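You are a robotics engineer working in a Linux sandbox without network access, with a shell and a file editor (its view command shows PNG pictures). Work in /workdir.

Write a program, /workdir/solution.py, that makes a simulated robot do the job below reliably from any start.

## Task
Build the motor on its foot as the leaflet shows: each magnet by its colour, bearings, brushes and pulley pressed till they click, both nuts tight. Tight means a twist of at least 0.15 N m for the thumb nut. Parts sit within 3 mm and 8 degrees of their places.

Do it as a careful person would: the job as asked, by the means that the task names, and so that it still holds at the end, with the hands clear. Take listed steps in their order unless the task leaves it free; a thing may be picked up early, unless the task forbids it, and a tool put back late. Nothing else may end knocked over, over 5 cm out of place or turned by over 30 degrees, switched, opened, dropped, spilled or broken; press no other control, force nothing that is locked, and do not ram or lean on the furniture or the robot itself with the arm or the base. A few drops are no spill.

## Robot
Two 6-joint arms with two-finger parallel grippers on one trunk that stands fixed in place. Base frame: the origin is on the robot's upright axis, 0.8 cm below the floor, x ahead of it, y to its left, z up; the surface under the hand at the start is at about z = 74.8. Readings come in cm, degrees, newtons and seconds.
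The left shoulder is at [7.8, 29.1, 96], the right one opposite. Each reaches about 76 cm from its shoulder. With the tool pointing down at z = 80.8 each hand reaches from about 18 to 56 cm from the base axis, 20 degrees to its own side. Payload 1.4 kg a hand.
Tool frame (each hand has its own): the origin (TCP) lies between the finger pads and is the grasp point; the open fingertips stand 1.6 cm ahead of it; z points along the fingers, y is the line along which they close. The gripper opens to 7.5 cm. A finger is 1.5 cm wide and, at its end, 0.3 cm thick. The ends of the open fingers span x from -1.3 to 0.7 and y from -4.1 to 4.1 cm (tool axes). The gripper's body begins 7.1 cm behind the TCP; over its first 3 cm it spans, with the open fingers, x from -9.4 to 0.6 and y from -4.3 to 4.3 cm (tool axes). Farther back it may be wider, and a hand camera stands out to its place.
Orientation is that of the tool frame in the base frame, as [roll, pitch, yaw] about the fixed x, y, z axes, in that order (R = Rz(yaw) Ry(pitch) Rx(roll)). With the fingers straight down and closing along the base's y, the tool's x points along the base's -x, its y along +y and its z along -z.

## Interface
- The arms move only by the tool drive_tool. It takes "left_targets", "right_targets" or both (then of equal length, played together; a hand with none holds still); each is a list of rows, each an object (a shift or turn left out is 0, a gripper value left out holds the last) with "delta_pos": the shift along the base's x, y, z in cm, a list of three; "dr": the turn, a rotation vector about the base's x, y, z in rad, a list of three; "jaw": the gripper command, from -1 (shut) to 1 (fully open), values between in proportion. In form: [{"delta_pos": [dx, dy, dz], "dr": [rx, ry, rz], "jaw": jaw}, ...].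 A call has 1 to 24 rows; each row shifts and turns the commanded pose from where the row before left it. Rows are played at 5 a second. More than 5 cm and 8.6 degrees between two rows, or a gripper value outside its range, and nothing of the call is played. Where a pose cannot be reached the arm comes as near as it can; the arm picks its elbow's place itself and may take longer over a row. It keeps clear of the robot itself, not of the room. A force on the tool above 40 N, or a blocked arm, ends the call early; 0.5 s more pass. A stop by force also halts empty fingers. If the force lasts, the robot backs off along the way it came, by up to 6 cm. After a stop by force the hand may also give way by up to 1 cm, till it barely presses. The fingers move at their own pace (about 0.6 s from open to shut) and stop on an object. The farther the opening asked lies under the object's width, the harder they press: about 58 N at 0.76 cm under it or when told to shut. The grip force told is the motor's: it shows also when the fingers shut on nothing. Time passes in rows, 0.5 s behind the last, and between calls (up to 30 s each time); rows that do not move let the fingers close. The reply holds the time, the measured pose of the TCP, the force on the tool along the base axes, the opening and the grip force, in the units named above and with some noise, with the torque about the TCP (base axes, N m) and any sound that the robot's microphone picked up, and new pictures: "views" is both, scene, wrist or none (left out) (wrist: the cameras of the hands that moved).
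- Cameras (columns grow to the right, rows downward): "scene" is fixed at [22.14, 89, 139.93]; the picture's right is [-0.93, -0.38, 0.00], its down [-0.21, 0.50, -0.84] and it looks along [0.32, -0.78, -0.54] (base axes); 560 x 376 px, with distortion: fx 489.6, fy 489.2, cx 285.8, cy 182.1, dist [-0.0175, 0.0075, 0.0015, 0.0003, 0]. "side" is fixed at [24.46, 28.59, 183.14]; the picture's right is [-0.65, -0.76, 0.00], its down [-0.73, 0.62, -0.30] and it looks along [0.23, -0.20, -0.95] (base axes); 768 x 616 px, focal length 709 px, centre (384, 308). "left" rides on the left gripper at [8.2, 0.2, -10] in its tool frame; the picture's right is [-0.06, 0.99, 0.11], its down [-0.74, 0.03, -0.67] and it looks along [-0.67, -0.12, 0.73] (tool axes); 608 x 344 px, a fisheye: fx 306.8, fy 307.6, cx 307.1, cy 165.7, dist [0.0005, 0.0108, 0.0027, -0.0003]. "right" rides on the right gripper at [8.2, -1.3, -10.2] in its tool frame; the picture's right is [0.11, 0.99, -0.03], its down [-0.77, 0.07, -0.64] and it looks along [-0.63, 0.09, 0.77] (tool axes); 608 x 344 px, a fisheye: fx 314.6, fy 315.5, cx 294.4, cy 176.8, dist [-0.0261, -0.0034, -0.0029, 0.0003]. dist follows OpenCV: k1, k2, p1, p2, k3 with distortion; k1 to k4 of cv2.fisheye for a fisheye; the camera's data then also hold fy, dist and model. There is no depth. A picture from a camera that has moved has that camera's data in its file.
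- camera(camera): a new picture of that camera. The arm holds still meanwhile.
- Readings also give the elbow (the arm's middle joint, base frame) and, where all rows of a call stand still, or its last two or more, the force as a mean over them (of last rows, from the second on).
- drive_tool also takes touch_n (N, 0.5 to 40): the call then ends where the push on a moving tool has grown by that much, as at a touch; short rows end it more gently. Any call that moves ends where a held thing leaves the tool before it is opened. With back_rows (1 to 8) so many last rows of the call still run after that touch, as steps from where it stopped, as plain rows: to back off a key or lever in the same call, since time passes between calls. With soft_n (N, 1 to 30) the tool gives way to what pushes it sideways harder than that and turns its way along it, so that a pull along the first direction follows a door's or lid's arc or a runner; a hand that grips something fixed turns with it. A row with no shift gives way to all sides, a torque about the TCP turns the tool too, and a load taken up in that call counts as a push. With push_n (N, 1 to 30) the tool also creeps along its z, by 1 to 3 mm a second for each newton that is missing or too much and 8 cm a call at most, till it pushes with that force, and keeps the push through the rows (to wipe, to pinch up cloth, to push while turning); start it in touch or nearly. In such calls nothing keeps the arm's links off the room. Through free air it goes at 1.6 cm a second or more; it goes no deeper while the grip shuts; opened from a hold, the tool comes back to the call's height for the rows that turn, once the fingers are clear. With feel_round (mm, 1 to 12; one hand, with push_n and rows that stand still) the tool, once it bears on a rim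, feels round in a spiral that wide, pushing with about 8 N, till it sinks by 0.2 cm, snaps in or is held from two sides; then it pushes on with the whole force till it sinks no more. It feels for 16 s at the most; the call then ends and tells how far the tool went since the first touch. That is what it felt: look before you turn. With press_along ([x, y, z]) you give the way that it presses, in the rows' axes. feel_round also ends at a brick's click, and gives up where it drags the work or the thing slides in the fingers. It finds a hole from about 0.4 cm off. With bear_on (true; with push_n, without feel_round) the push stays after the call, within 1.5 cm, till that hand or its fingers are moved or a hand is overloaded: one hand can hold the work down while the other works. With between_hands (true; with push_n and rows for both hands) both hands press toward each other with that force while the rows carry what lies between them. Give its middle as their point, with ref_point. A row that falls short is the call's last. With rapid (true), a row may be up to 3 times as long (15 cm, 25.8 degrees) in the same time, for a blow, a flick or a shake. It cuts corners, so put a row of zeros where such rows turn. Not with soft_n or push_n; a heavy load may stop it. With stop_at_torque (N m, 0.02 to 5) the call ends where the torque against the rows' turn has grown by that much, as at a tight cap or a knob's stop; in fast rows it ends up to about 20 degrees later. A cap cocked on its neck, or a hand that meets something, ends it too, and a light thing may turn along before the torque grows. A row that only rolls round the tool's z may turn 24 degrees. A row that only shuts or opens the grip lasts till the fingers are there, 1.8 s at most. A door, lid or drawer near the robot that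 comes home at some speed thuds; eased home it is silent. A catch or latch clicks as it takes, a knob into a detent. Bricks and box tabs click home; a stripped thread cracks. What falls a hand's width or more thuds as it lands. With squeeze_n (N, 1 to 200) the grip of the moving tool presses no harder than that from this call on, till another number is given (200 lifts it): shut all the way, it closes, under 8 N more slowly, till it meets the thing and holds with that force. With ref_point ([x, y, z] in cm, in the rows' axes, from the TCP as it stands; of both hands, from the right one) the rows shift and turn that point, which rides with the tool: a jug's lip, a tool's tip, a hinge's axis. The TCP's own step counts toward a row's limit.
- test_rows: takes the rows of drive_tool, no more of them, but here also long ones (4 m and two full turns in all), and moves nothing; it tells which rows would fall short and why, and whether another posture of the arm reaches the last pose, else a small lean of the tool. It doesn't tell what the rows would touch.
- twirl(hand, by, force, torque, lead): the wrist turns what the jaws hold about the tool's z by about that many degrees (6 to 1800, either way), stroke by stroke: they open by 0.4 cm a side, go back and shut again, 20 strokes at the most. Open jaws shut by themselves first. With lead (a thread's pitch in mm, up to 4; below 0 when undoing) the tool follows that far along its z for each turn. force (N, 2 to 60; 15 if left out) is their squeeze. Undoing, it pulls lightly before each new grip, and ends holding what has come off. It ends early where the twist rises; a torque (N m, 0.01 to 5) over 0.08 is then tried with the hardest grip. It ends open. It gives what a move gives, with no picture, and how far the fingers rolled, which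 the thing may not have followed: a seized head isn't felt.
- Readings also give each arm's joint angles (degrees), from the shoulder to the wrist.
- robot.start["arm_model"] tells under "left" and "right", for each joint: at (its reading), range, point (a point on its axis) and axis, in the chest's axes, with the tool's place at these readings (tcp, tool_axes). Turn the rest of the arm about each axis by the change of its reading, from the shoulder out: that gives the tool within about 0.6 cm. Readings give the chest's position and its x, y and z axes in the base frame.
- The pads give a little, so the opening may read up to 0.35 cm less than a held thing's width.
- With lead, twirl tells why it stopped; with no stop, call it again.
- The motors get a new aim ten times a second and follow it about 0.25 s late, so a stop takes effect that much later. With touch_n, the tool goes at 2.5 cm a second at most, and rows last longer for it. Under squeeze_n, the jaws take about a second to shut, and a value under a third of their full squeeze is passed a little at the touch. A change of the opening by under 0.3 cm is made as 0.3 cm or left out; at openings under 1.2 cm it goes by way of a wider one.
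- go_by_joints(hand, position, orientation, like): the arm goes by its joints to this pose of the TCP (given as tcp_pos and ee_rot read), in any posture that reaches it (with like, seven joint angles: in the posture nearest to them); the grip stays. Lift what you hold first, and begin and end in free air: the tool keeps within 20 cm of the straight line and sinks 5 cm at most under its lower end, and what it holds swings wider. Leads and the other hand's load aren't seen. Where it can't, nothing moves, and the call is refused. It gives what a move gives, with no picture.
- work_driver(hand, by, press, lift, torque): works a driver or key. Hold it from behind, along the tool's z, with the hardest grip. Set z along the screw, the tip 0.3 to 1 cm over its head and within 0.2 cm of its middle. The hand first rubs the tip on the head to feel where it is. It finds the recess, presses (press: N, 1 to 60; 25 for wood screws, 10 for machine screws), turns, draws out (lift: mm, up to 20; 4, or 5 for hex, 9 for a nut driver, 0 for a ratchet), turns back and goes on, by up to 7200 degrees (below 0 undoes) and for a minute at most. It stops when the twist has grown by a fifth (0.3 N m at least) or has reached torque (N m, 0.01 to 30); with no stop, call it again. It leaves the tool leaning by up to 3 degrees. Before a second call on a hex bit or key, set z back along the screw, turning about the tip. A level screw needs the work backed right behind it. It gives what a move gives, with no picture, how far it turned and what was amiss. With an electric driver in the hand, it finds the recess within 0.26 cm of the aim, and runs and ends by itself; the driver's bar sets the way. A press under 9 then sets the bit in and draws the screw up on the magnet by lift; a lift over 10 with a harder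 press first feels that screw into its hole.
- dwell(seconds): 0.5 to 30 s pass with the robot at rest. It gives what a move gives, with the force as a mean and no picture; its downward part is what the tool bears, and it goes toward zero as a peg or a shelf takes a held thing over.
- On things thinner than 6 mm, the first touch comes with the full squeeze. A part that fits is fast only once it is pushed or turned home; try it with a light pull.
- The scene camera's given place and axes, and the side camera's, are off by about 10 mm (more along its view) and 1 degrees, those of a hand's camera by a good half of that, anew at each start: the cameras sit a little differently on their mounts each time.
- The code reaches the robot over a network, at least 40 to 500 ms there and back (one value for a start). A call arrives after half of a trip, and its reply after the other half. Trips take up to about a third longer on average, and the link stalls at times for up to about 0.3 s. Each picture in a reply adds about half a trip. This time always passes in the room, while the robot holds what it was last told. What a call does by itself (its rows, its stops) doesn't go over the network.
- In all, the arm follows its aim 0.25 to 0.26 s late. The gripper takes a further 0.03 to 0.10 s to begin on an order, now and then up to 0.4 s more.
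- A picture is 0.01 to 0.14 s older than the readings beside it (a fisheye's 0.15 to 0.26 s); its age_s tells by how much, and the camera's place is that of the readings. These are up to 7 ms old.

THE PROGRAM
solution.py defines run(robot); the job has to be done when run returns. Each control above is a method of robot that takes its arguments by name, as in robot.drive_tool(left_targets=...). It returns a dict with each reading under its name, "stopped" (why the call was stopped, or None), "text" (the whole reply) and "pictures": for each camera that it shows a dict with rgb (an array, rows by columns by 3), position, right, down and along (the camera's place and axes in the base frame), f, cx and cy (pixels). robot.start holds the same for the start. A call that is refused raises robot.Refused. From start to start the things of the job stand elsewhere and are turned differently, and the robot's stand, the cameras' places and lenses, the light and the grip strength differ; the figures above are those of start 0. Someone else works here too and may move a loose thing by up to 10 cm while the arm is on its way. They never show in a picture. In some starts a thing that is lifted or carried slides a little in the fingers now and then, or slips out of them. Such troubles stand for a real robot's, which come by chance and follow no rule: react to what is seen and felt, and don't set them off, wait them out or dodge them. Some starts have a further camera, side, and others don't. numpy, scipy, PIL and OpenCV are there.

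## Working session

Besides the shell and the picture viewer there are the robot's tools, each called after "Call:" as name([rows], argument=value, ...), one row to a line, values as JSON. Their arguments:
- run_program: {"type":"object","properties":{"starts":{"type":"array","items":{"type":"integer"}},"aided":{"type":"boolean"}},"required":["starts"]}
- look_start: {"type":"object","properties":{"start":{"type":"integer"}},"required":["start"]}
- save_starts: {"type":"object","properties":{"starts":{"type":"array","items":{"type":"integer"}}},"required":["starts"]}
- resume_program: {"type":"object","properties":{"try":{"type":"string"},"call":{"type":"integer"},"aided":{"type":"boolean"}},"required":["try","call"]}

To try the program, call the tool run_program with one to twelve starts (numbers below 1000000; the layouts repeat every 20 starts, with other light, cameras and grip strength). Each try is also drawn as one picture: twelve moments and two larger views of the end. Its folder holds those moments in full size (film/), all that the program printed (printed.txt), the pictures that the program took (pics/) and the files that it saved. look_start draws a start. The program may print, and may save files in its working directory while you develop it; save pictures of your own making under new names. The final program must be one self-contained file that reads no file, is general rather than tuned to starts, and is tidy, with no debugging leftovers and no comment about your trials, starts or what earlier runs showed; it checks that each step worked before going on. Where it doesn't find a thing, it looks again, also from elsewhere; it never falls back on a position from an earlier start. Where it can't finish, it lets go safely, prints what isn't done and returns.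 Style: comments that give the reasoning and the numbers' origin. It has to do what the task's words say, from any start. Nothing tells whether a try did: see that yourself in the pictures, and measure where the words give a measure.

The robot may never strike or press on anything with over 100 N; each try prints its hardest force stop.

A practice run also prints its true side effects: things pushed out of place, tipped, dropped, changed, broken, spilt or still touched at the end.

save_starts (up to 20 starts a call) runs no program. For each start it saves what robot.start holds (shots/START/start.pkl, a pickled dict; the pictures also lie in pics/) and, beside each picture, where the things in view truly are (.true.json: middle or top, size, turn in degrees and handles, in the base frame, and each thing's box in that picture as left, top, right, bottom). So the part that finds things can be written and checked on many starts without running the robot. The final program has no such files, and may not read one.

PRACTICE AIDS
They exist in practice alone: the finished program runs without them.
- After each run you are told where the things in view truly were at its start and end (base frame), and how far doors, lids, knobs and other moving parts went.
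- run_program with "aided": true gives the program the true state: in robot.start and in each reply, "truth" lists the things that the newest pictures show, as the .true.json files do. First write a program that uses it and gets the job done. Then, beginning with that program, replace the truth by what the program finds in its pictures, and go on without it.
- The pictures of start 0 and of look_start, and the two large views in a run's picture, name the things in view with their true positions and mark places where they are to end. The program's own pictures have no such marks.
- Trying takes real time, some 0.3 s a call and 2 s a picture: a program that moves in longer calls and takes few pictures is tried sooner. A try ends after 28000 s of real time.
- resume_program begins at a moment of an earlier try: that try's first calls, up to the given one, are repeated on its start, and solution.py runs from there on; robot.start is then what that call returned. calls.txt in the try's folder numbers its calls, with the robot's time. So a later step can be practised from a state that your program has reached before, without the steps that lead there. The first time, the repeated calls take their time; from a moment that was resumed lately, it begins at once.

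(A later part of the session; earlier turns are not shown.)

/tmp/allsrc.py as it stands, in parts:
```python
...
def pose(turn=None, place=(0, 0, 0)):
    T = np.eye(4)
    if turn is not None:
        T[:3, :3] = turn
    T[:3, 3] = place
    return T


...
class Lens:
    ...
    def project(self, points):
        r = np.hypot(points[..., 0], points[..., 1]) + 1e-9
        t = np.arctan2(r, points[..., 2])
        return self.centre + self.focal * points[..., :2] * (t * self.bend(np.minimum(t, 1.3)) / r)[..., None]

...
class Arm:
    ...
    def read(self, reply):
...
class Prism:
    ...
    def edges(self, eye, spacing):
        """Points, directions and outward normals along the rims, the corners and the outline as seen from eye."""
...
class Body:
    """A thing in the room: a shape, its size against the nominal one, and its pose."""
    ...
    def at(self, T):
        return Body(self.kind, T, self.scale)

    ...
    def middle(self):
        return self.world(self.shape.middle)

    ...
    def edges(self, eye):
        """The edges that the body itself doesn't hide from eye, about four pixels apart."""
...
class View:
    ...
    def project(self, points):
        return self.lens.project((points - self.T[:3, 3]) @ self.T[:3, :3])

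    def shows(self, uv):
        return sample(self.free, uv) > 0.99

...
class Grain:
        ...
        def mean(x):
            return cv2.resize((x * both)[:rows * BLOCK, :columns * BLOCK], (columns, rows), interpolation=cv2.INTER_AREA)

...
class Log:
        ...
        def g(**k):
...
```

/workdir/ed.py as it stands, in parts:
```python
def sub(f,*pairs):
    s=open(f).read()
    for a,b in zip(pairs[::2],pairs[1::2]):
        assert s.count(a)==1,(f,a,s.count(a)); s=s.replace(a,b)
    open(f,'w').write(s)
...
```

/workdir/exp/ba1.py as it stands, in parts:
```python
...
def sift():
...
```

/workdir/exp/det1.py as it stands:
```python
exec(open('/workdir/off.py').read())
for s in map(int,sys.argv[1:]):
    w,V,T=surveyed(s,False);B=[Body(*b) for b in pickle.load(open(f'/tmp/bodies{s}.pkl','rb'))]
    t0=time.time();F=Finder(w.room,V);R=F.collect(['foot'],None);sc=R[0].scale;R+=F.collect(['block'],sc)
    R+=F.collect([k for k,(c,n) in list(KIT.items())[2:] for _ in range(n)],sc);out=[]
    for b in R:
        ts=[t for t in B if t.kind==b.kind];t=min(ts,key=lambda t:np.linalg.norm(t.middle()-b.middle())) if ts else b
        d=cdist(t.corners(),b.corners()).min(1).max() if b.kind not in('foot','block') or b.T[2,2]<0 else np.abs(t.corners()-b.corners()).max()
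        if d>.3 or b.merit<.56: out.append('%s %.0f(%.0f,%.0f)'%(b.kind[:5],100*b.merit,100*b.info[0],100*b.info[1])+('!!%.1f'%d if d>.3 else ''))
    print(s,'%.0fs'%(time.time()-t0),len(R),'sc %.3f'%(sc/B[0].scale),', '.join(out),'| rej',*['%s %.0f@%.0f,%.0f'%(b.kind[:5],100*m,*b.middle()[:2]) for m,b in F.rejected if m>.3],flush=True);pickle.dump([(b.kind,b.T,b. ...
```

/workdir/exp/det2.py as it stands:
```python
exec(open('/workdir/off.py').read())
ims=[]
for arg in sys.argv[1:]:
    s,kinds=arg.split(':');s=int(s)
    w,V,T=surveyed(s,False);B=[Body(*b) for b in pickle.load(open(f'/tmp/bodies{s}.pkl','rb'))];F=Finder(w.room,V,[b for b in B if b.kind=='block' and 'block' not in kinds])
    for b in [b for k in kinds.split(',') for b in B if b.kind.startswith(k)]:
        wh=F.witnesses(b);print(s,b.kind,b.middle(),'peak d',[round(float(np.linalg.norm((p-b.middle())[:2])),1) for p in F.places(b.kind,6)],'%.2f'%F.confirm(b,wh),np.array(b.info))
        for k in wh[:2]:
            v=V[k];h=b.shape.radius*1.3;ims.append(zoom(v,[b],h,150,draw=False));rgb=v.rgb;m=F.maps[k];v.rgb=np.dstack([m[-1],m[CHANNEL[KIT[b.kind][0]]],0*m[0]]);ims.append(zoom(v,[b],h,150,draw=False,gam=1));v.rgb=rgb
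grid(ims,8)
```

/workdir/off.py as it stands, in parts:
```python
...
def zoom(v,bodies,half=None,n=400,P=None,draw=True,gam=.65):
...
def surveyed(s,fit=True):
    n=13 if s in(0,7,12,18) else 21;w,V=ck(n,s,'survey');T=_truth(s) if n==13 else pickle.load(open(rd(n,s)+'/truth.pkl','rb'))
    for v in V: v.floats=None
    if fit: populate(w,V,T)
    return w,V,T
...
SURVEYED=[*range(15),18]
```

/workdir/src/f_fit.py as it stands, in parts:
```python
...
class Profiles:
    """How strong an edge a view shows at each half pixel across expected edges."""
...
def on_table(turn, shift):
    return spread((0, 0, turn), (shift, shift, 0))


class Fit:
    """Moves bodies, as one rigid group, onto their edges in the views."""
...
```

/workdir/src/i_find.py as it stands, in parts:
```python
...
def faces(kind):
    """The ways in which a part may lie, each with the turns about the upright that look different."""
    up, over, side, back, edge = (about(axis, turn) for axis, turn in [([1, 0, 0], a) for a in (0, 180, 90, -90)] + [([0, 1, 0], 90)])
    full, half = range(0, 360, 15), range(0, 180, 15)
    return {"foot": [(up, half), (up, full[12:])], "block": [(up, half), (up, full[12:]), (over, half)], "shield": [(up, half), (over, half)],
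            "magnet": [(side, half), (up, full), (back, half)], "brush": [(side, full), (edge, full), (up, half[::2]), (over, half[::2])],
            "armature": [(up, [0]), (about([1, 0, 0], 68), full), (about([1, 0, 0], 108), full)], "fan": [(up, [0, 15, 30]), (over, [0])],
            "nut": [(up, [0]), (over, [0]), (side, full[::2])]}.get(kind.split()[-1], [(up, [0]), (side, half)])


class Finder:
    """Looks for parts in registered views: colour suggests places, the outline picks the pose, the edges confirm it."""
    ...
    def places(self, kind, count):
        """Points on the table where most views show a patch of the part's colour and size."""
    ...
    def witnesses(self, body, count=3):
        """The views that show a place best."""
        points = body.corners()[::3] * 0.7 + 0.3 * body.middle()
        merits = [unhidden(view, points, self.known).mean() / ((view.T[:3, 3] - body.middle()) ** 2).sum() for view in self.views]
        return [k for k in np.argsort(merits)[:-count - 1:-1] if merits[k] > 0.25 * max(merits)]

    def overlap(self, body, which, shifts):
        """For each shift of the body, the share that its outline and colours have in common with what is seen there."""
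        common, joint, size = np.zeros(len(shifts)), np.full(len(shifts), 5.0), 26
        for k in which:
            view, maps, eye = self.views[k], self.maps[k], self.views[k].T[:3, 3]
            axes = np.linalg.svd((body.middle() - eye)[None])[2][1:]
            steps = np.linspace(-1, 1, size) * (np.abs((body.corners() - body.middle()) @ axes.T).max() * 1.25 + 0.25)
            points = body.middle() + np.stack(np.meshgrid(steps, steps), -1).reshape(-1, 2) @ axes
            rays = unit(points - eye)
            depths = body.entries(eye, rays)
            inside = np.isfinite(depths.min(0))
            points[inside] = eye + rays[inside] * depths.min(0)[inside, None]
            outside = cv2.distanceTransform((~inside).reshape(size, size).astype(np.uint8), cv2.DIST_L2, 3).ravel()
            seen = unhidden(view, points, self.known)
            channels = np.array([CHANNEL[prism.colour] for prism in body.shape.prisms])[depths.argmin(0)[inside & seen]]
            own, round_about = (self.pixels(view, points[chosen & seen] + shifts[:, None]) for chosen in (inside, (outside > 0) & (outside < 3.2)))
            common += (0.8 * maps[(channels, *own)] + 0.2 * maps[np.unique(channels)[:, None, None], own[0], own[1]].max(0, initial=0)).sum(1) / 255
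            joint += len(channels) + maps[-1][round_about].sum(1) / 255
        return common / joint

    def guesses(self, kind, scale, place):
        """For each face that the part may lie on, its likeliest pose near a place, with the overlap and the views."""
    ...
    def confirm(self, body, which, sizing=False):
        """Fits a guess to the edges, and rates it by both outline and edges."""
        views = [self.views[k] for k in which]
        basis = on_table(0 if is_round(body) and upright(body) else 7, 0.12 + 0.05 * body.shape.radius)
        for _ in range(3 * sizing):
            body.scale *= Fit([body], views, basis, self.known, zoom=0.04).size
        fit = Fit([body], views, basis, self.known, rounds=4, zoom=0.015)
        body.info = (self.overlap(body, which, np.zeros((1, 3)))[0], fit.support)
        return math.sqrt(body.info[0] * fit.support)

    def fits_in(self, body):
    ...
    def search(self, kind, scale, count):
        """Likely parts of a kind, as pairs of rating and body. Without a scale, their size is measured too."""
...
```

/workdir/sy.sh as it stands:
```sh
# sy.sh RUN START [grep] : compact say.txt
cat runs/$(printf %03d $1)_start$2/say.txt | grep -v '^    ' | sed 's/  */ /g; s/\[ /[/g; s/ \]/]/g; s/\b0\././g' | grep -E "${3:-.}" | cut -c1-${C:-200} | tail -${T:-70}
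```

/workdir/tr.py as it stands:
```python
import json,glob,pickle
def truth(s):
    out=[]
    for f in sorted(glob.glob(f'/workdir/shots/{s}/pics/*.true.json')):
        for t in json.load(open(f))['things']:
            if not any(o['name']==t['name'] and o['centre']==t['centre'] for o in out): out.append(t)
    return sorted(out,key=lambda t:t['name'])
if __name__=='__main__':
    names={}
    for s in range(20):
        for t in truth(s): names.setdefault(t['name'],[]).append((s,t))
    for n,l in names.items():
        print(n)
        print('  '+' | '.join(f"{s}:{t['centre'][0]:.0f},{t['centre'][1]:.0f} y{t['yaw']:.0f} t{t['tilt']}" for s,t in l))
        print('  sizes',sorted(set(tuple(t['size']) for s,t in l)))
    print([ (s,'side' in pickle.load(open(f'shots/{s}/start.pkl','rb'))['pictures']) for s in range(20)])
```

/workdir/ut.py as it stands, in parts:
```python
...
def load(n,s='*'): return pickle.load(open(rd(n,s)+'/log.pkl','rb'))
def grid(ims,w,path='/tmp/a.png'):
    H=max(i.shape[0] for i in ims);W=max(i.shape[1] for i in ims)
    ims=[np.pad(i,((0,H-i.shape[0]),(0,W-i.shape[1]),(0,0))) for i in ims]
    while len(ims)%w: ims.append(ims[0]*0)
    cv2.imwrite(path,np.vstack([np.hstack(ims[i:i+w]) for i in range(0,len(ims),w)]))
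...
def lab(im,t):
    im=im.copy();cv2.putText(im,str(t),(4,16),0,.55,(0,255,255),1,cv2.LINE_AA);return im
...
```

View /workdir/start0/pics/000_side.png

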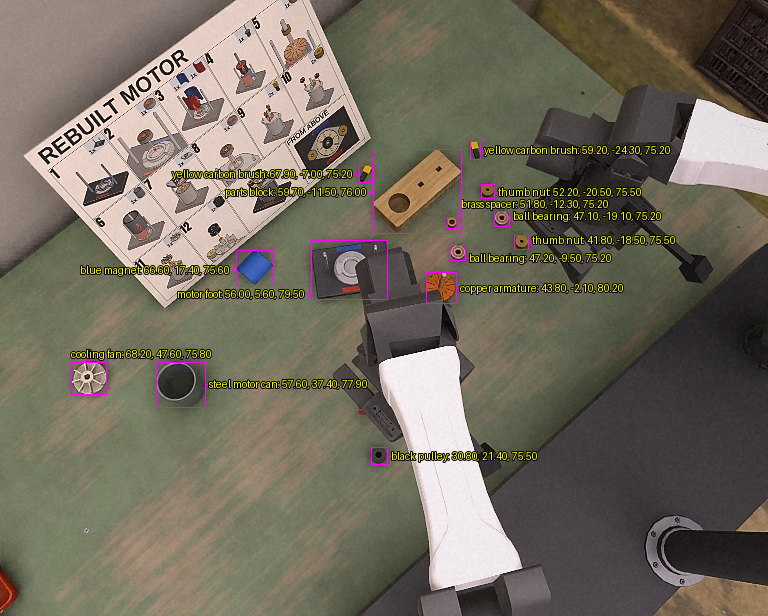

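```bash
cd /workdir && export OMP_NUM_THREADS=1 && python3 -c "
from tr import truth
import collections
D=collections.defaultdict(list)
for s in range(20):
    for t in truth(s): D[t['name']].append(int(t['tilt']))
for k,v in D.items(): print(k,collections.Counter(v).most_common())
for s in range(20):
    f=[t for t in truth(s) if t['name']=='motor foot'][0];a=[t for t in truth(s) if 'armature' in t['name']]
    print(s,f['centre'][:2],f['yaw'],a[0]['centre'][:2] if a else '',end=' | ')
"; T=26 C=170 sh sy.sh 20 12 'stroke|TEXT|tight'; cat mock.py exp/mockx.py
```

```text
ball bearing [(0, 40)]
black pulley [(0, 20)]
blue magnet [(90, 20)]
brass spacer [(0, 20)]
cooling fan [(0, 20)]
copper armature [(0, 20)]
end shield [(0, 20)]
motor foot [(0, 20)]
parts block [(0, 12), (180, 1)]
red magnet [(90, 18), (0, 2)]
steel motor can [(0, 20)]
thumb nut [(0, 40)]
yellow carbon brush [(90, 28), (0, 12)]
scrap tray [(0, 1)]
0 [56.0, 5.6] -121.0 [43.8, -2.1] | 1 [54.9, -9.0] -102.0 [38.0, -29.0] | 2 [53.7, -6.0] -179.0 [40.4, -13.0] | 3 [55.5, 13.9] 25.0 [33.5, 7.1] | 4 [52.2, 15.8] -85.0 [49.4, 3.0] | 5 [57.8, -8.1] -93.0 [64.2, 2.3] | 6 [50.8, 13.2] -122.0 [66.9, 5.4] | 7 [55.1, 3.9] -88.0 [41.6, -9.2] | 8 [56.9, -5.8] -126.0 [45.3, -15.1] | 9 [57.9, -2.9] -100.0 [37.4, -7.2] | 10 [50.3, 16.5] -154.0 [42.0, -7.0] | 11 [49.1, 15.6] -1.0 [35.1, -1.8] | 12 [62.0, 12.2] -15.0 [48.2, -7.1] | 13 [58.5, 15.3] -10.0 [51.4, -25.7] | 14 [57.8, 1.3] -43.0 [29.1, -2.3] | 15 [53.8, 0.2] -56.0 [61.1, 20.4] | 16 [52.2, -8.4] 105.0 [36.6, -3.7] | 17 [53.1, 5.4] 95.0 [37.5, 5.4] | 18 [52.9, 26.3] 16.0 [38.0, 4.5] | 19 [57.2, -7.1] -121.0 [52.8, -47.3] | #801 t1375 TEXT ['heard: snap'] ['heard']
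#865 t1478 TEXT ['heard: snap'] ['heard']
#882 t1507 stroke .0 -160.0
#1204 t2226 TEXT ['heard: pop'] ['heard']
#1225 t2262 TEXT ['heard: snap'] ['heard']
"""dry run of solution.py: kinematic robot, vision stubbed. usage: mock.py START [RUN CALL]"""
import sys,os,pickle,glob
S=int(sys.argv[1]);os.makedirs(f'/tmp/mock_start{S}',exist_ok=True);sys.path.insert(0,'/workdir')
from tr import truth as _truth
exec(compile(open('/workdir/solution.py').read(),'/workdir/solution.py','exec'));os.chdir(f'/tmp/mock_start{S}')
if os.path.exists('say.txt'):os.remove('say.txt')
def band(q): return (FRICTION*Arm.loads(0,q)).sum(0)
class Mock:
    class Refused(Exception):pass
    def __init__(s):
        s.start=pickle.load(open(f'/workdir/shots/{S%20}/start.pkl','rb'));s.start['truth']=_truth(S%20)
        s.k={x:Kinematics(s.start,x) for x in('left','right')};s.q={x:np.array(s.start[x+'_joint angles'])[[0,1,3,4,5,6]] for x in s.k}
        s.c={x:s.k[x].forward(s.q[x]) for x in s.k};s.w={x:7.5 for x in s.k};s.t=0
    def reply(s,text=''):
        o=dict(stopped=None,text=text,clock=s.t,pictures={})
        for x,k in s.k.items():
            T=k.forward(s.q[x]);o.update({x+'_tcp_pos':T[:3,3],x+'_ee_rot':Rotation.from_matrix(T[:3,:3]).as_euler('xyz',True),x+'_joint angles':np.insert(s.q[x],2,0),x+'_grip_width':s.w[x],x+'_contact_force':[0,0,0],x+'_wrist_torque':[0,0,0]})
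        return o
    def drive_tool(s,**k):
        text=''
        for x in s.k:
            rows=k.get(x+'_targets',[]);assert len(rows)<=24
            for r in rows:
                assert np.linalg.norm(r['delta_pos'])<=5 and np.linalg.norm(r['dr'])<=.15,r
                s.c[x]=moved(s.c[x],np.r_[r['dr'],r['delta_pos']]);c,m=s.k[x].solve(s.c[x]);s.t+=.2
                if m<0:text='out of reach'
                s.q[x]=np.clip(s.q[x],c-band(c),c+band(c))
                if 'jaw' in r: s.w[x]=max((r['jaw']+1)*3.75,EXPECT.pop(x,0) if r['jaw']<-.99 else 0)
        s.t+=.7;return s.reply(text)
    def camera(s,camera): return dict(stopped=None,text='',pictures={camera:s.start['pictures'][camera]})
    def __getattr__(s,n): return lambda **k:s.reply()
EXPECT={};M=Mock()
_vi=View.__init__
def vi(s,arm,p): _vi(s,arm,p);s.q=arm.q;s.T=s.predicted()
View.__init__=vi
def reg(s,v,hidden=None): v.information=np.linalg.inv(v.doubt());v.patches=50
Table.register=reg
def align(profiles,pivot,basis,offset,search,zoom=0): return np.zeros(basis.shape[1]),np.eye(basis.shape[1])*.01,.5
def cal(s,arms,views): s.z=[t for t in M.start['truth'] if t['name']=='motor foot'][0]['foot_top_z'][0];s.weight+=1
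Table.calibrate=cal
def find_mount(a,v):pass
_pick=Worker.pick
def pk(s,g,*a,**k): EXPECT[g.arm.side]=g.width-.05;return _pick(s,g,*a,**k)
Worker.pick=pk
_rs=restore
def restore(p):
    o=_rs(p);w=o[0] if isinstance(o,tuple) else o
    for a in w.arms: M.q[a.side]=a.q.copy();M.c[a.side]=M.k[a.side].forward(a.command);M.w[a.side]=a.width
    return o
def checkpoint(*a):pass
def snap(*a):pass
if os.path.exists('/workdir/exp/mockx.py'):exec(open('/workdir/exp/mockx.py').read())
pickle.dump=lambda *a:0
run(M);L=open('say.txt').read().split('\n');print('\n'.join(l[:170] for l in L[-int(os.environ.get('N',8)):]))
_route=Room.route
def route(s,arm,goal,width):
    o=_route(s,arm,goal,width)
    if o is None:
        for q in (arm.angles(),goal):
            B=arm_balls(arm,q,width);g=s.gaps(B,(arm.held,));print('NOROUTE',arm.side,q.round(),arm.kin.solve(arm.kin.forward(q))[1].round(),g.min().round(2),g.argmin(),B[g.argmin()],s.arm_gaps(arm,B).min().round(1))
    return o
Room.route=route
Arm.strain=lambda s,q,f:np.zeros(6)
_play=Arm.play
def play(s,c,jaw=None,push=None,**k):
    o=_play(s,c,jaw,push,**k)
    if push is not None and push[2]<-10: s.reply['heard']='snap'
    return o
Arm.play=play

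_ol=outlooks
def outlooks(room,arm,point,rng,*a,**k):
    o=_ol(room,arm,point,rng,*a,**k)
    if len(o)<3: print('OUTLOOKS',len(o),arm.side,point,arm.other.angles().round(),arm.other.tool()[:3,0].round(2))
    return o

_ti=Transfer.__init__
def ti(s,*a):
    try:_ti(s,*a)
    except Failure:
        F=np.isfinite(s.costs);print('TRANSFER fail',s.body.kind,s.body.T[:3,3],'start ok',F[0].sum(),'tested',s.tested[0].sum(),'goal ok',F[s.final].sum(),'stops',F[1:][~s.final[1:]].sum(),len(s.poses),'onward',s.onward[0],np.isfinite(s.onward).sum());raise
Transfer.__init__=ti

def land(s,arm,point=TIP): s.lower(arm,.5)
Worker.land=land
```

```bash
cd /workdir && awk '/#882 /,0' runs/020_start12/say.txt | sed 's/  */ /g; s/\[ /[/g; s/ \]/]/g; s/\b0\././g' | cut -c1-210 | tail -32; cat runs/020_start12/printed.txt | tail -5; ls runs/020_start12 | head -60 | tr '\n' ' '
```

```text
#1202 t2218 <foot [37.8 1.1] y-118 t0 [73.6 82.5]> < nut [44.6 14.2] y-162 t0 [73.6 74.9]> < nut [36.2 -2.1] y114 t0 [81.6 82.8]>
#1203 t2218 nut [3.9 -. 8.55] .494293000307359
#1204 t2226 TEXT ['heard: pop'] ['heard']
#1219 t2248 back [-.18 .07 .12] [-. .03 -.01]
#1223 t2252 CHECK nut [3.76 .32 8.82] [1.61 1.87 .14] sup .16 <foot [38.0 .1] y-135 t16 [73.5 85.9]> < nut [44.6 14.2] y-162 t0 [73.6 74.9]> < nut [36.6 -2.2] y124 t16 [83.5 85.4]>
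#1223 t2252 CHECKPOINT screw
#1223 t2252 ===== fan
#1223 t2252 fetch fan hops 1 cost 3.8 .5s
#1225 t2262 TEXT ['heard: snap'] ['heard']
#1226 t2262 pick fan left lean 14 open 6.4 [-. -.04 .06 -.01] sup .59
#1236 t2276 refit [-.03 -. -.03] err [.22 .25 -.1] [.02 -.05 .03] width 4.55 4.64 moved [. -. .02 -.01] sup .51
#1241 t2287 motor moved [-.04 .04 -.02] sup .08
#1242 t2287 armature [-1.37 .59 . . . .02] sup .38 [.44 1.36]
#1242 t2287 weight .1 hold change [.08 -.35 -.03 -.04 -. .04] sup .45 398 [.25 .24 .16 .1 .11 .07]
#1261 t2311 aimed 2 [-.01 -.01 .] h .49 [1.92 -.91 1.55]
#1263 t2314 enter (0, 0) at [-.13 .04 -.41]]>
#1265 t2318 sunk to 2.6314812153597984 < fan [38.1 1.1] y44 t1 [84.8 86.7]>
#1269 t2323 CHECK fan [.13 -.25 9.06] [2.01 -.33 .01] sup .09 <foot [37.1 -.8] y-145 t0 [73.6 82.5]> < fan [36.8 5.2] y0 t14 [73.1 76.4]>
#1269 t2323 CHECKPOINT fan
#1269 t2323 ===== pulley
#1269 t2323 fetch pulley hops 1 cost 3.1 .6s
#1272 t2336 pick pulley right lean 11 open 4.0 [-.02 -.07 -.02 -.01] sup .60
#1281 t2347 refit [-. -.01 -.01] err [.12 .08 -.16] [-.01 .01 -.02] width 2.08 2.23 moved [.01 -. .02 -.01] sup .50
#1286 t2360 motor moved [-.11 -.05 -.08] sup .11
#1288 t2366 armature [2.84 1.27 . . -.01 .01] sup .17 [1.71 -1.48]
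#1288 t2366 weight .1 hold change [.26 -1.83 -.03 -.09 -.01 .08] sup .48 89 [.54 .53 .69 .13 .14 .14]
#1320 t2401 aimed 3 [-.04 -. .] h .44 [-3.05 -3.18 .07]
#1322 t2404 enter (0, 0) at [-.2 -.16 -.79]]>
#1324 t2407 sunk to -.29541033261813254 <lley [37.9 .5] y-67 t4 [83.7 85.2]>
#1334 t2423 press 32 [-.2 .6 24.9] [-.15 -.17 -1.64]
#1339 t2429 CHECK pulley [-.1 .2 11.54] [-1.33 .14 .02] sup .13 <foot [37.1 -.8] y-145 t0 [73.6 82.5]> <lley [37.9 .5] y-66 t30 [82.2 84.8]>
#1339 t2429 CHECKPOINT pulley
calls.txt ck_bearing2.pkl ck_brush1.pkl ck_can.pkl ck_fan.pkl ck_nut1.pkl ck_pulley.pkl ck_screw.pkl ck_shield.pkl ck_spacer.pkl film film.png log.pkl pics printed.txt say.txt snap_01_spacer.pkl snap_02_donespacer.pkl snap_03_can.pkl snap_04_donecan.pkl snap_05_shield.pkl snap_06_shield.pkl snap_07_doneshield.pkl snap_08_bearing.pkl snap_09_donebearing.pkl snap_10_brush.pkl snap_11_donebrush.pkl snap_12_nut.pkl snap_13_donenut.pkl snap_14_fan.pkl snap_15_donefan.pkl snap_16_pulley.pkl snap_17_donepulley.pkl solution.py 
```

```bash
cd /workdir && awk '/#882 /,/#1204 /' runs/020_start12/say.txt | sed 's/  */ /g; s/\[ /[/g; s/ \]/]/g; s/\b0\././g; s/<foot[^>]*>//; s/< nut \[44[^>]*>//' | grep -v '^#[0-9]* t[0-9]* *back' | cut -c1-150 | tail -24; sed -n '1203,1206p' runs/020_start12/calls.txt | cut -c1-200; grep -n 'def s_screw' -A16 runs/020_start12/solution.py | cut -c1-260
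```

```text
#1149 t2084   < nut [36.2 -2.1] y-144 t0 [81.7 82.9]>
#1150 t2084 nut [3.9 -. 8.56] .44179875606822455
#1163 t2115 turn -40 None extra -.16 tip [3.91 .04 8.96] .11 1.91
#1164 t2119 turn -40 None extra -.14 tip [3.9 .02 9.03] .1 1.91
#1165 t2124 turn -40 None extra -.37 tip [3.86 .1 9.04] .1 1.91
#1166 t2128 turn -40 None extra -.53 tip [3.91 .14 9.] .08 1.91
#1168 t2130 motor moved [.67 -.04 .] sup .39
#1168 t2130   < nut [36.2 -2.1] y58 t0 [81.6 82.8]>
#1169 t2130 nut [3.9 -. 8.5] .56069794196201
#1181 t2160 turn -40 None extra .02 tip [3.92 .04 9.11] .11 1.91
#1182 t2164 turn -40 None extra .26 tip [3.95 -. 9.18] .12 1.91
#1183 t2169 turn -40 None extra .06 tip [3.95 -.03 9.17] .18 1.91
#1184 t2173 turn -40 None extra .28 tip [3.72 -.02 9.13] .14 1.91
#1186 t2175 motor moved [-.08 .01 -.03] sup .30
#1186 t2175   < nut [36.2 -2.1] y-101 t0 [81.6 82.8]>
#1187 t2175 nut [3.9 -. 8.49] .3946533127309039
#1197 t2202 turn -40 None extra .22 tip [3.93 .03 9.15] .16 1.91
#1198 t2207 turn -40 None extra .40 tip [3.96 -.01 9.21] .11 1.91
#1199 t2212 turn -40 None extra .66 tip [3.91 -.01 9.23] .23 1.91
#1200 t2216 turn -40 None extra 1.07 tip [3.84 -.01 9.16] .25 1.91
#1202 t2218 motor moved [-.28 .04 .02] sup .31
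#1202 t2218   < nut [36.2 -2.1] y114 t0 [81.6 82.8]>
#1203 t2218 nut [3.9 -. 8.55] .494293000307359
#1204 t2226 TEXT ['heard: pop'] ['heard']
1203 2219.3 s camera
1204 2225.6 s drive_tool
1205 2231.4 s drive_tool
1206 2233.9 s drive_tool
1975:def s_screw(w):
1976-    arm,b,x,hi,lo=w.nut;foot=w.motor[0]
1977-    for k in range(14):
1978-        now=signed_angle(downward(0,[hi-60])[0,:3,0],arm.tool()[:3,0],UP)+hi-60;tight=False
1979-        for turn in np.diff(np.linspace(now,lo,5)):
1980-            P=foot.world([x,0,0]);way=[pose(about(UP,turn*f),P)@shifted(arm.tool(),-P) for f in np.linspace(0,1,8)[1:]]
1981-            st=arm.follow(list(arm.kin.solve(way)[0]),3.,free=False,push=-3*UP)
1982-            extra=(arm.command-arm.q)[5];extra=abs(extra)-arm.band(arm.q)[5]
1983-            say('  turn %.0f'%turn,st,'extra %.2f'%extra,'tip',foot.local(apply(arm.tool(),TIP)),arm.torque[2],arm.width)
1984-            if extra>1.5: tight=True;break
1985-        arm.held=arm.hold=None;arm.grip(3.2);w.look_at_motor(arm,.2);say(tr('nut','foot'))
1986-        if tight: break
1987-        P=foot.world([x,0,0]);P[2]=apply(arm.tool(),TIP)[2];b.T=pose(None,P-.45*UP);f=Fit([b],[w.look_at_motor(arm)],spread(0,(0,0,.2)),w.room.without(b));P[2]=b.T[2,3]+.55;say('  nut',rel(w,b),f.support)
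1988-        arm.follow(list(arm.kin.solve(downward(P,np.linspace(lo,hi,25)))[0]),4.);w.look_at_motor(arm);T=downward(P,[hi])[0];say('  back',apply(T,TIP)-apply(arm.tool(),TIP),arm.trim(T));arm.grip(0)
1989-    w.slide(arm,4*UP);check(w,arm,b,on(w,foot,x=x,z=8.65))
1990-def s_fan(w):
1991-    g,arm,b=on_shaft(w,'fan',9.3);w.let_go(arm,g.width+.7,3.5);check(w,arm,b,pose(b.T[:3,:3],w.motor[0].world([0,0,9.3])))
```

```bash
cd /workdir && export OMP_NUM_THREADS=1 && cat > exp/leaf.py <<'E'
exec(open('/workdir/off.py').read())
ref=pickle.load(open('shots/0/start.pkl','rb'))['pictures']['side']['rgb']
H0=cv2.getPerspectiveTransform(np.float32([[24,154],[294,-30],[369,141],[165,306]]),np.float32([[0,0],[420,0],[420,297],[0,297]]))
R=cv2.warpPerspective(ref,H0,(420,297),flags=cv2.INTER_CUBIC);sift=cv2.SIFT_create();k0,d0=sift.detectAndCompute(R,None);ims=[]
for s in SURVEYED:
    w,V,T=surveyed(s,False);best=(0,None)
    for v in V:
        for y in(-10,10,30):
            P=np.array([80,y,85.])
            if not v.shows(v.project(P[None]))[0]:continue
            im=zoom(v,[],28,600,P,False,1);k,d=sift.detectAndCompute(im,None)
            m=[a for a,b in cv2.BFMatcher().knnMatch(d0,d,2) if a.distance<.8*b.distance]
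            if len(m)<10:continue
            H,ok=cv2.findHomography(np.float32([k[a.trainIdx].pt for a in m]),np.float32([k0[a.queryIdx].pt for a in m]),cv2.RANSAC,3)
            if H is not None and ok.sum()>best[0]:best=(ok.sum(),cv2.warpPerspective(im,H,(420,297)))
    if best[1] is not None: ims.append(lab(cv2.resize(best[1],(330,233),interpolation=cv2.INTER_AREA),s))
grid(ims,4)
E
python3 exp/leaf.py && cp /tmp/a.png /tmp/leaf.png; python3 exp/det2.py 2:brush,block 6:armature 12:spacer
```

```text
2 brush [ 61.45 -23.22  76.72] peak d [16.2, 27.0, 1.4, 5.2, 3.2, 61.9] 0.27 [0.21 0.34]
2 brush [ 64.13 -26.46  76.72] peak d [12.9, 31.2, 3.0, 1.1, 1.7, 65.2] 0.29 [0.24 0.35]
2 block [ 60.99 -22.62  75.64] peak d [5.4, 0.4, 4.5, 8.5, 40.5, 58.1] 0.69 [0.73 0.66]
6 armature [67.11  5.51 78.7 ] peak d [0.5, 3.1, 75.2] 0.39 [0.37 0.42]
12 spacer [33.31 22.73 73.89] peak d [14.2, 15.0, 0.1, 44.1, 79.9, 54.0] 0.71 [0.7  0.72]
```

View /tmp/leaf.png

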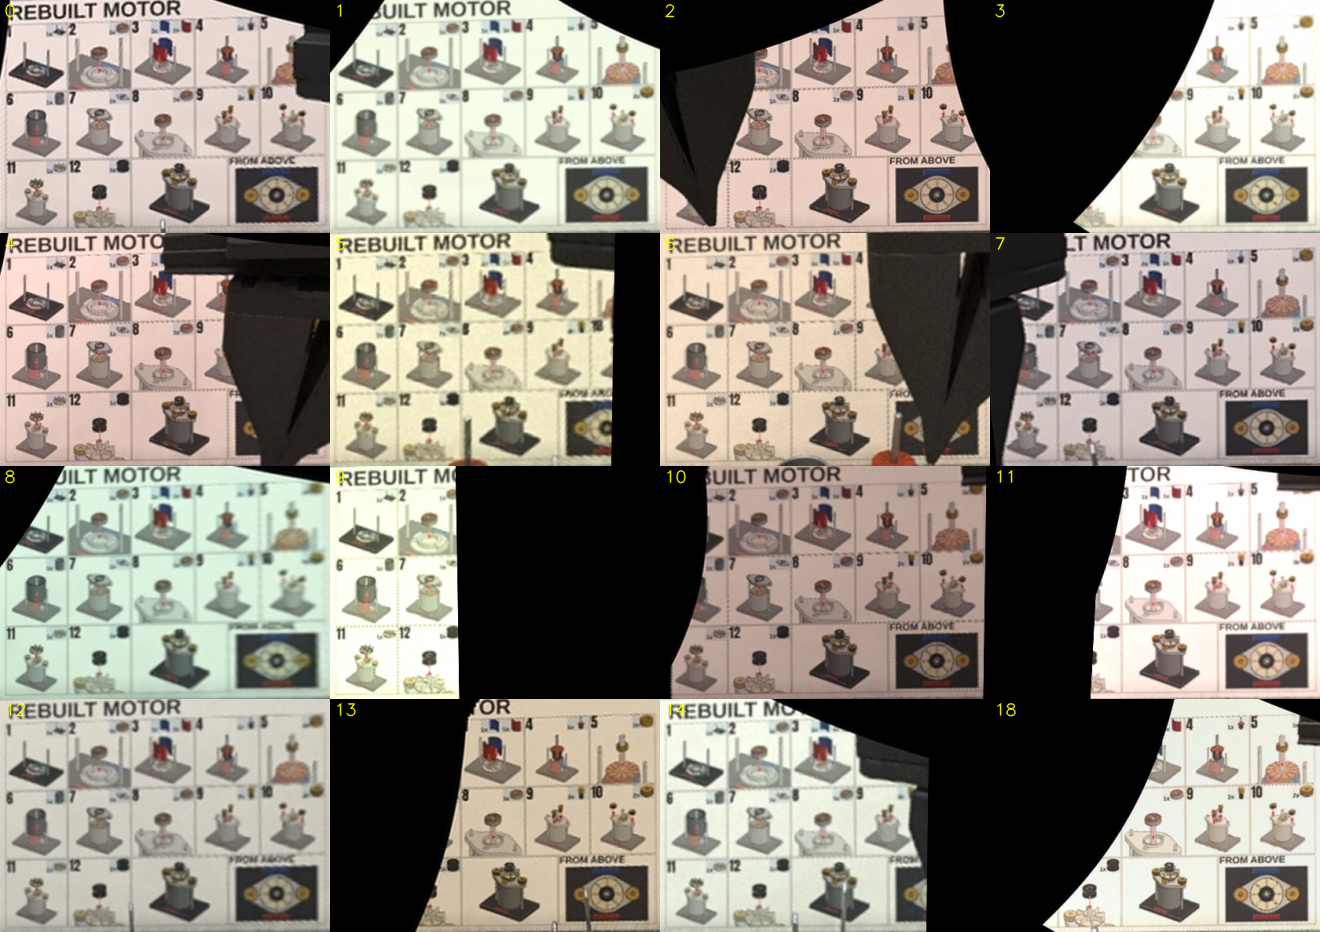

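View /tmp/a.png

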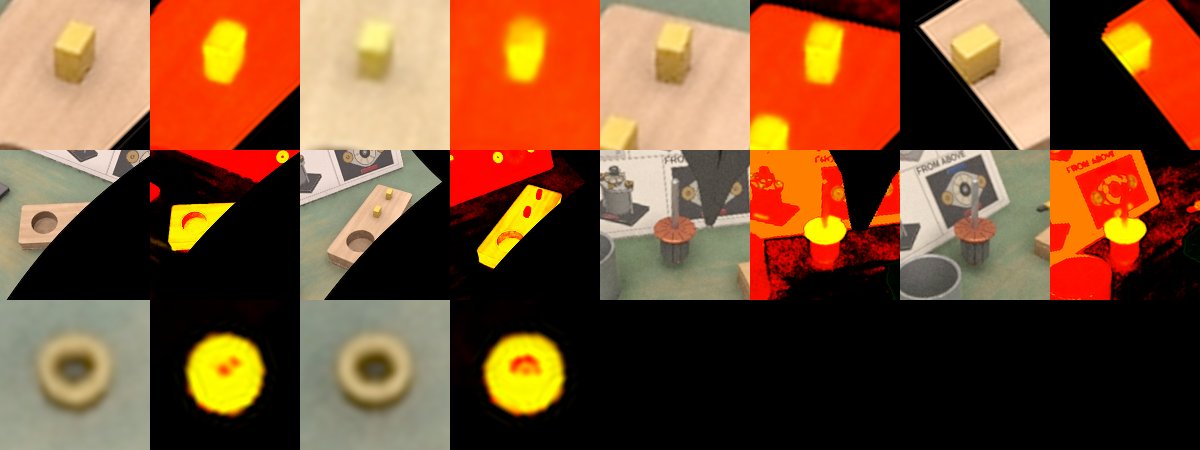

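```bash
cd /workdir && export OMP_NUM_THREADS=1 && cat ed.py && python3 - <<'E'
from ed import *
sub('src/i_find.py','''            common += (0.8 * maps[(channels, *own)] + 0.2 * maps[np.unique(channels)[:, None, None], own[0], own[1]].max(0, initial=0)).sum(1) / 255
            joint += len(channels) + maps[-1][round_about].sum(1) / 255
''','''            within, beyond = (maps[(np.unique(channels)[:, None, None], *pixels)].max(0, initial=0) for pixels in (own, round_about))
            common += (0.8 * maps[(channels, *own)] + 0.2 * within).sum(1) / 255
            joint += len(channels) + (0.7 * beyond + 0.3 * maps[-1][round_about]).sum(1) / 255
''')
E
(python3 exp/det1.py 2 6 12 5 0 1 3 4 > /tmp/d1.txt &  python3 exp/det1.py 7 8 9 10 11 13 14 18 > /tmp/d2.txt; wait); cat /tmp/d1.txt /tmp/d2.txt
```

```text
def sub(f,*pairs):
    s=open(f).read()
    for a,b in zip(pairs[::2],pairs[1::2]):
        assert s.count(a)==1,(f,a,s.count(a)); s=s.replace(a,b)
    open(f,'w').write(s)
def between(f,a,b,new):
    s=open(f).read();assert s.count(a)==1,(f,a,s.count(a));i=s.index(a);j=s.index(b,i+1) if b else len(s)
    open(f,'w').write(s[:i]+new+s[j:])
2 45s 14 sc 0.993 red m 69(74,65)!!1.8 | rej
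6 36s 16 sc 0.996 armat 42(42,42) | rej armat 42@67,6 armat 42@67,6
12 40s 16 sc 1.005 brush 51(52,50), space 46(51,42)!!0.4 | rej space 46@34,23 space 33@75,29
5 60s 16 sc 1.005 fan 66(84,51)!!0.6, beari 56(65,48), beari 55(67,46), armat 49(52,47), brush 46(48,44) | rej brush 46@69,-27 brush 46@69,-27
0 41s 16 sc 0.999 red m 68(70,67)!!1.8, brush 54(49,61), fan 53(55,51), brush 50(44,56) | rej fan 31@72,31
1 40s 16 sc 0.985 fan 54(62,47), can 51(49,53), beari 49(63,37), brush 48(52,44)!!1.0 | rej can 45@78,1 fan 33@72,67 can 33@73,-15 can 32@72,-21
3 29s 16 sc 0.999  | rej
4 30s 16 sc 0.989  | rej
7 30s 16 sc 0.995  | rej
8 40s 16 sc 0.989 brush 55(66,46), beari 55(71,42), beari 53(57,49) | rej
9 46s 16 sc 1.004 beari 56(66,46), brush 55(50,60), armat 55(47,63), brush 53(50,57) | rej armat 35@50,68
10 27s 16 sc 0.992  | rej
11 48s 16 sc 0.993 brush 55(60,51), can 54(64,45), armat 53(50,56), brush 49(50,48) | rej can 31@72,8
13 36s 16 sc 0.993 brush 56(54,58), brush 55(49,62)!!1.1, armat 54(54,55) | rej
14 30s 16 sc 0.998 beari 55(68,44) | rej
18 56s 16 sc 0.995 armat 54(42,69), fan 51(52,50) | rej brush 34@19,-47 brush 34@19,-47
```

```bash
cd /workdir && export OMP_NUM_THREADS=1 && cat > exp/det3.py <<'E'
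exec(open('/workdir/off.py').read())
ims=[]
for arg in sys.argv[1:]:
    s,kind=arg.split(':');s=int(s)
    w,V,T=surveyed(s,False);B=[Body(*b) for b in pickle.load(open(f'/tmp/found{s}.pkl','rb'))];G=[Body(*b) for b in pickle.load(open(f'/tmp/bodies{s}.pkl','rb'))]
    F=Finder(w.room,V,B[:2]);print(s,[(b.kind,b.T[:3,3],b.T[:2,0]) for b in B[1:2]+[g for g in G if g.kind in('block',kind)]])
    for m,b in sorted(F.search(kind,B[0].scale,2),key=lambda p:-p[0])[:2]:
        print(' ',round(m,2),b.T[:3,3],b.T[2,:3],np.array(b.info))
    for b in [g for g in G if g.kind==kind][:1]:
        for k in F.witnesses(b): ims.append(zoom(V[k],[x for x in B if np.linalg.norm(x.middle()-b.middle())<9],4,250,b.middle()))
grid(ims,5)
E
python3 exp/det3.py 2:brush 12:spacer 5:fan
```

```text
2 [('block', array([ 61.  , -22.66,  76.83]), array([-0.64,  0.77])), ('brush', array([ 61.45, -23.22,  75.23]), array([-0.64,  0.77])), ('brush', array([ 64.13, -26.46,  75.23]), array([ 0.73, -0.68])), ('block', array([ 60.99, -22.62,  74.43]), array([ 0.64, -0.77]))]
  0.28 [ 64.99 -40.95  74.83] [0. 1. 0.] [0.37 0.21]
  0.28 [ 64.11 -26.08  74.43] [0. 0. 1.] [0.34 0.23]
12 [('block', array([ 63.92, -12.35,  73.52]), array([ 0.22, -0.98])), ('spacer', array([33.31, 22.73, 73.52]), array([ 0.51, -0.86])), ('block', array([ 63.92, -12.35,  73.52]), array([ 0.22, -0.98]))]
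  0.46 [33.59 22.51 73.52] [0. 0. 1.] [0.51 0.42]
  0.41 [37.58 37.4  74.26] [0. 1. 0.] [0.58 0.28]
5 [('block', array([ 54.2 , -23.88,  73.4 ]), array([-0.74, -0.67])), ('fan', array([40.49, -5.11, 73.4 ]), array([-0.96,  0.29])), ('block', array([ 54.21, -23.84,  73.4 ]), array([-0.74, -0.68]))]
  0.66 [40.47 -5.11 75.28] [ 0.  0. -1.] [0.84 0.51]
  0.3 [82.33 74.3  73.4 ] [0. 0. 1.] [0.55 0.16]
```

View /tmp/a.png

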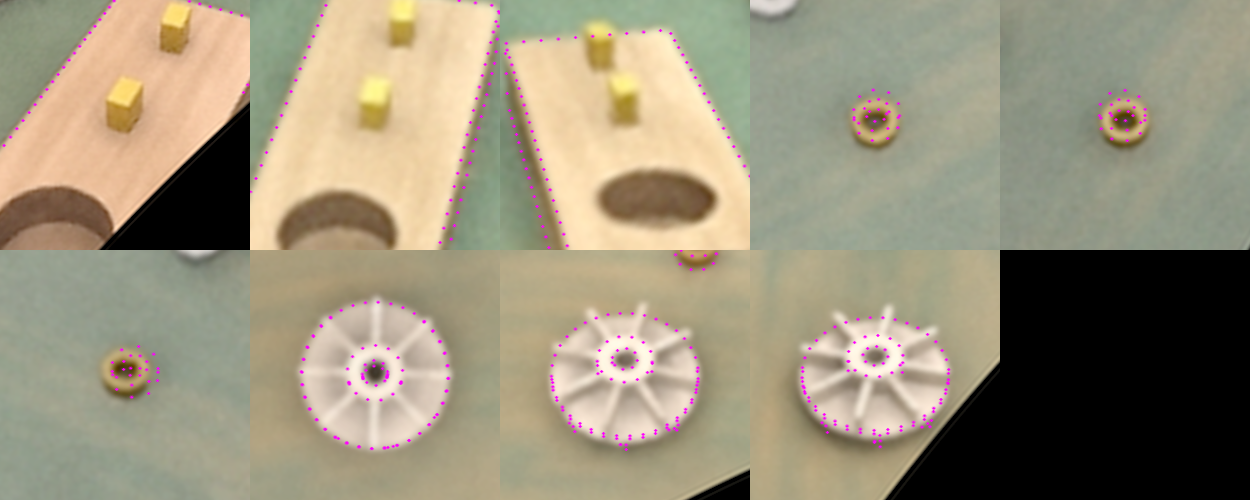

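```bash
cd /workdir && export OMP_NUM_THREADS=1 && python3 - <<'E'
from ed import *
sub('src/i_find.py','''"block": [(up, half), (up, full[12:]), (over, half)],''','''"block": [(up, half), (up, full[12:])],''',
'''        return math.sqrt(body.info[0] * fit.support)
''','''        # A part's plain underside has no edges that could be missed, so it has to fit clearly better.
        return math.sqrt(body.info[0] * fit.support) * (0.8 if body.T[2, 2] < -0.7 else 1)
''')
exec(open('/workdir/off.py').read())
s=12;w,V,T=surveyed(s,False);B=[Body(*b) for b in pickle.load(open(f'/tmp/found{s}.pkl','rb'))];F=Finder(w.room,V,B[:2])
for p in F.places('spacer',5):
    print(p)
    if abs(p[1]-22.7)<2:
        for sh,b,wh in F.guesses('spacer',B[0].scale,p):
            print(' ',sh,b.T[:3,3],wh)
            for r in (1,2,3,4):
                c=b.at(b.T);f=Fit([c],[V[k] for k in wh],on_table(0,.18),rounds=r,zoom=.015);print('   ',r,c.T[:3,3],f.support,f.count)
E
```

```text
[44.69 14.19 73.52]
[37.19 37.19 73.52]
[33.19 22.69 73.52]
  0.722633491742295 [33.37 22.69 73.52] [np.int64(3), np.int64(9), np.int64(8)]
    1 [33.32 22.73 73.52] 0.7236624964175198 79
    2 [33.59 22.52 73.52] 0.42576663320170105 79
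    3 [33.59 22.51 73.52] 0.420868205834653 79
    4 [33.59 22.51 73.52] 0.41976555359557044 79
  0.6638365675075115 [32.92 23.13 74.26] [np.int64(3), np.int64(9), np.int64(8)]
    1 [32.89 23.14 74.26] 0.3668751254183679 67
    2 [32.79 23.32 74.26] 0.2740084118107554 67
    3 [32.79 23.31 74.26] 0.273110817555468 67
    4 [32.79 23.31 74.26] 0.27465481211741527 67
[64.69 -8.31 73.52]
[ 18.69 -55.81  73.52]
```

```bash
cd /workdir && export OMP_NUM_THREADS=1 && python3 - <<'E'
exec(open('/workdir/off.py').read())
s=12;w,V,T=surveyed(s,False);b=Body('spacer',pose(None,[33.37,22.69,73.52]),.935)
for P0 in ([33.32,22.73],[33.59,22.52]):
  b.T[:2,3]=P0
  for k in (3,9,8):
    v=V[k];p,d=b.edges(v.T[:3,3]);pr=Profiles(v,p,d,4);print(k,len(p),pr.strength.mean(0)[3:-3:2],pr.strength[::2].mean(0)[11],pr.raw[:,11].mean())
E
```

```text
3 27 [0.21 0.29 0.44 0.74 0.83 0.71 0.87 0.84 0.67] 0.79749745 41.94019
9 27 [0.31 0.29 0.56 0.75 0.82 0.74 0.89 0.82 0.67] 0.7579404 48.22465
8 25 [0.29 0.32 0.56 0.78 0.78 0.62 0.84 0.83 0.56] 0.7253877 39.769405
3 27 [0.33 0.39 0.49 0.54 0.69 0.65 0.7  0.59 0.52] 0.7140132 29.570898
9 27 [0.39 0.36 0.47 0.57 0.72 0.66 0.68 0.58 0.45] 0.73233443 32.345943
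8 25 [0.33 0.38 0.43 0.4  0.54 0.61 0.59 0.49 0.36] 0.5185257 18.760395
```

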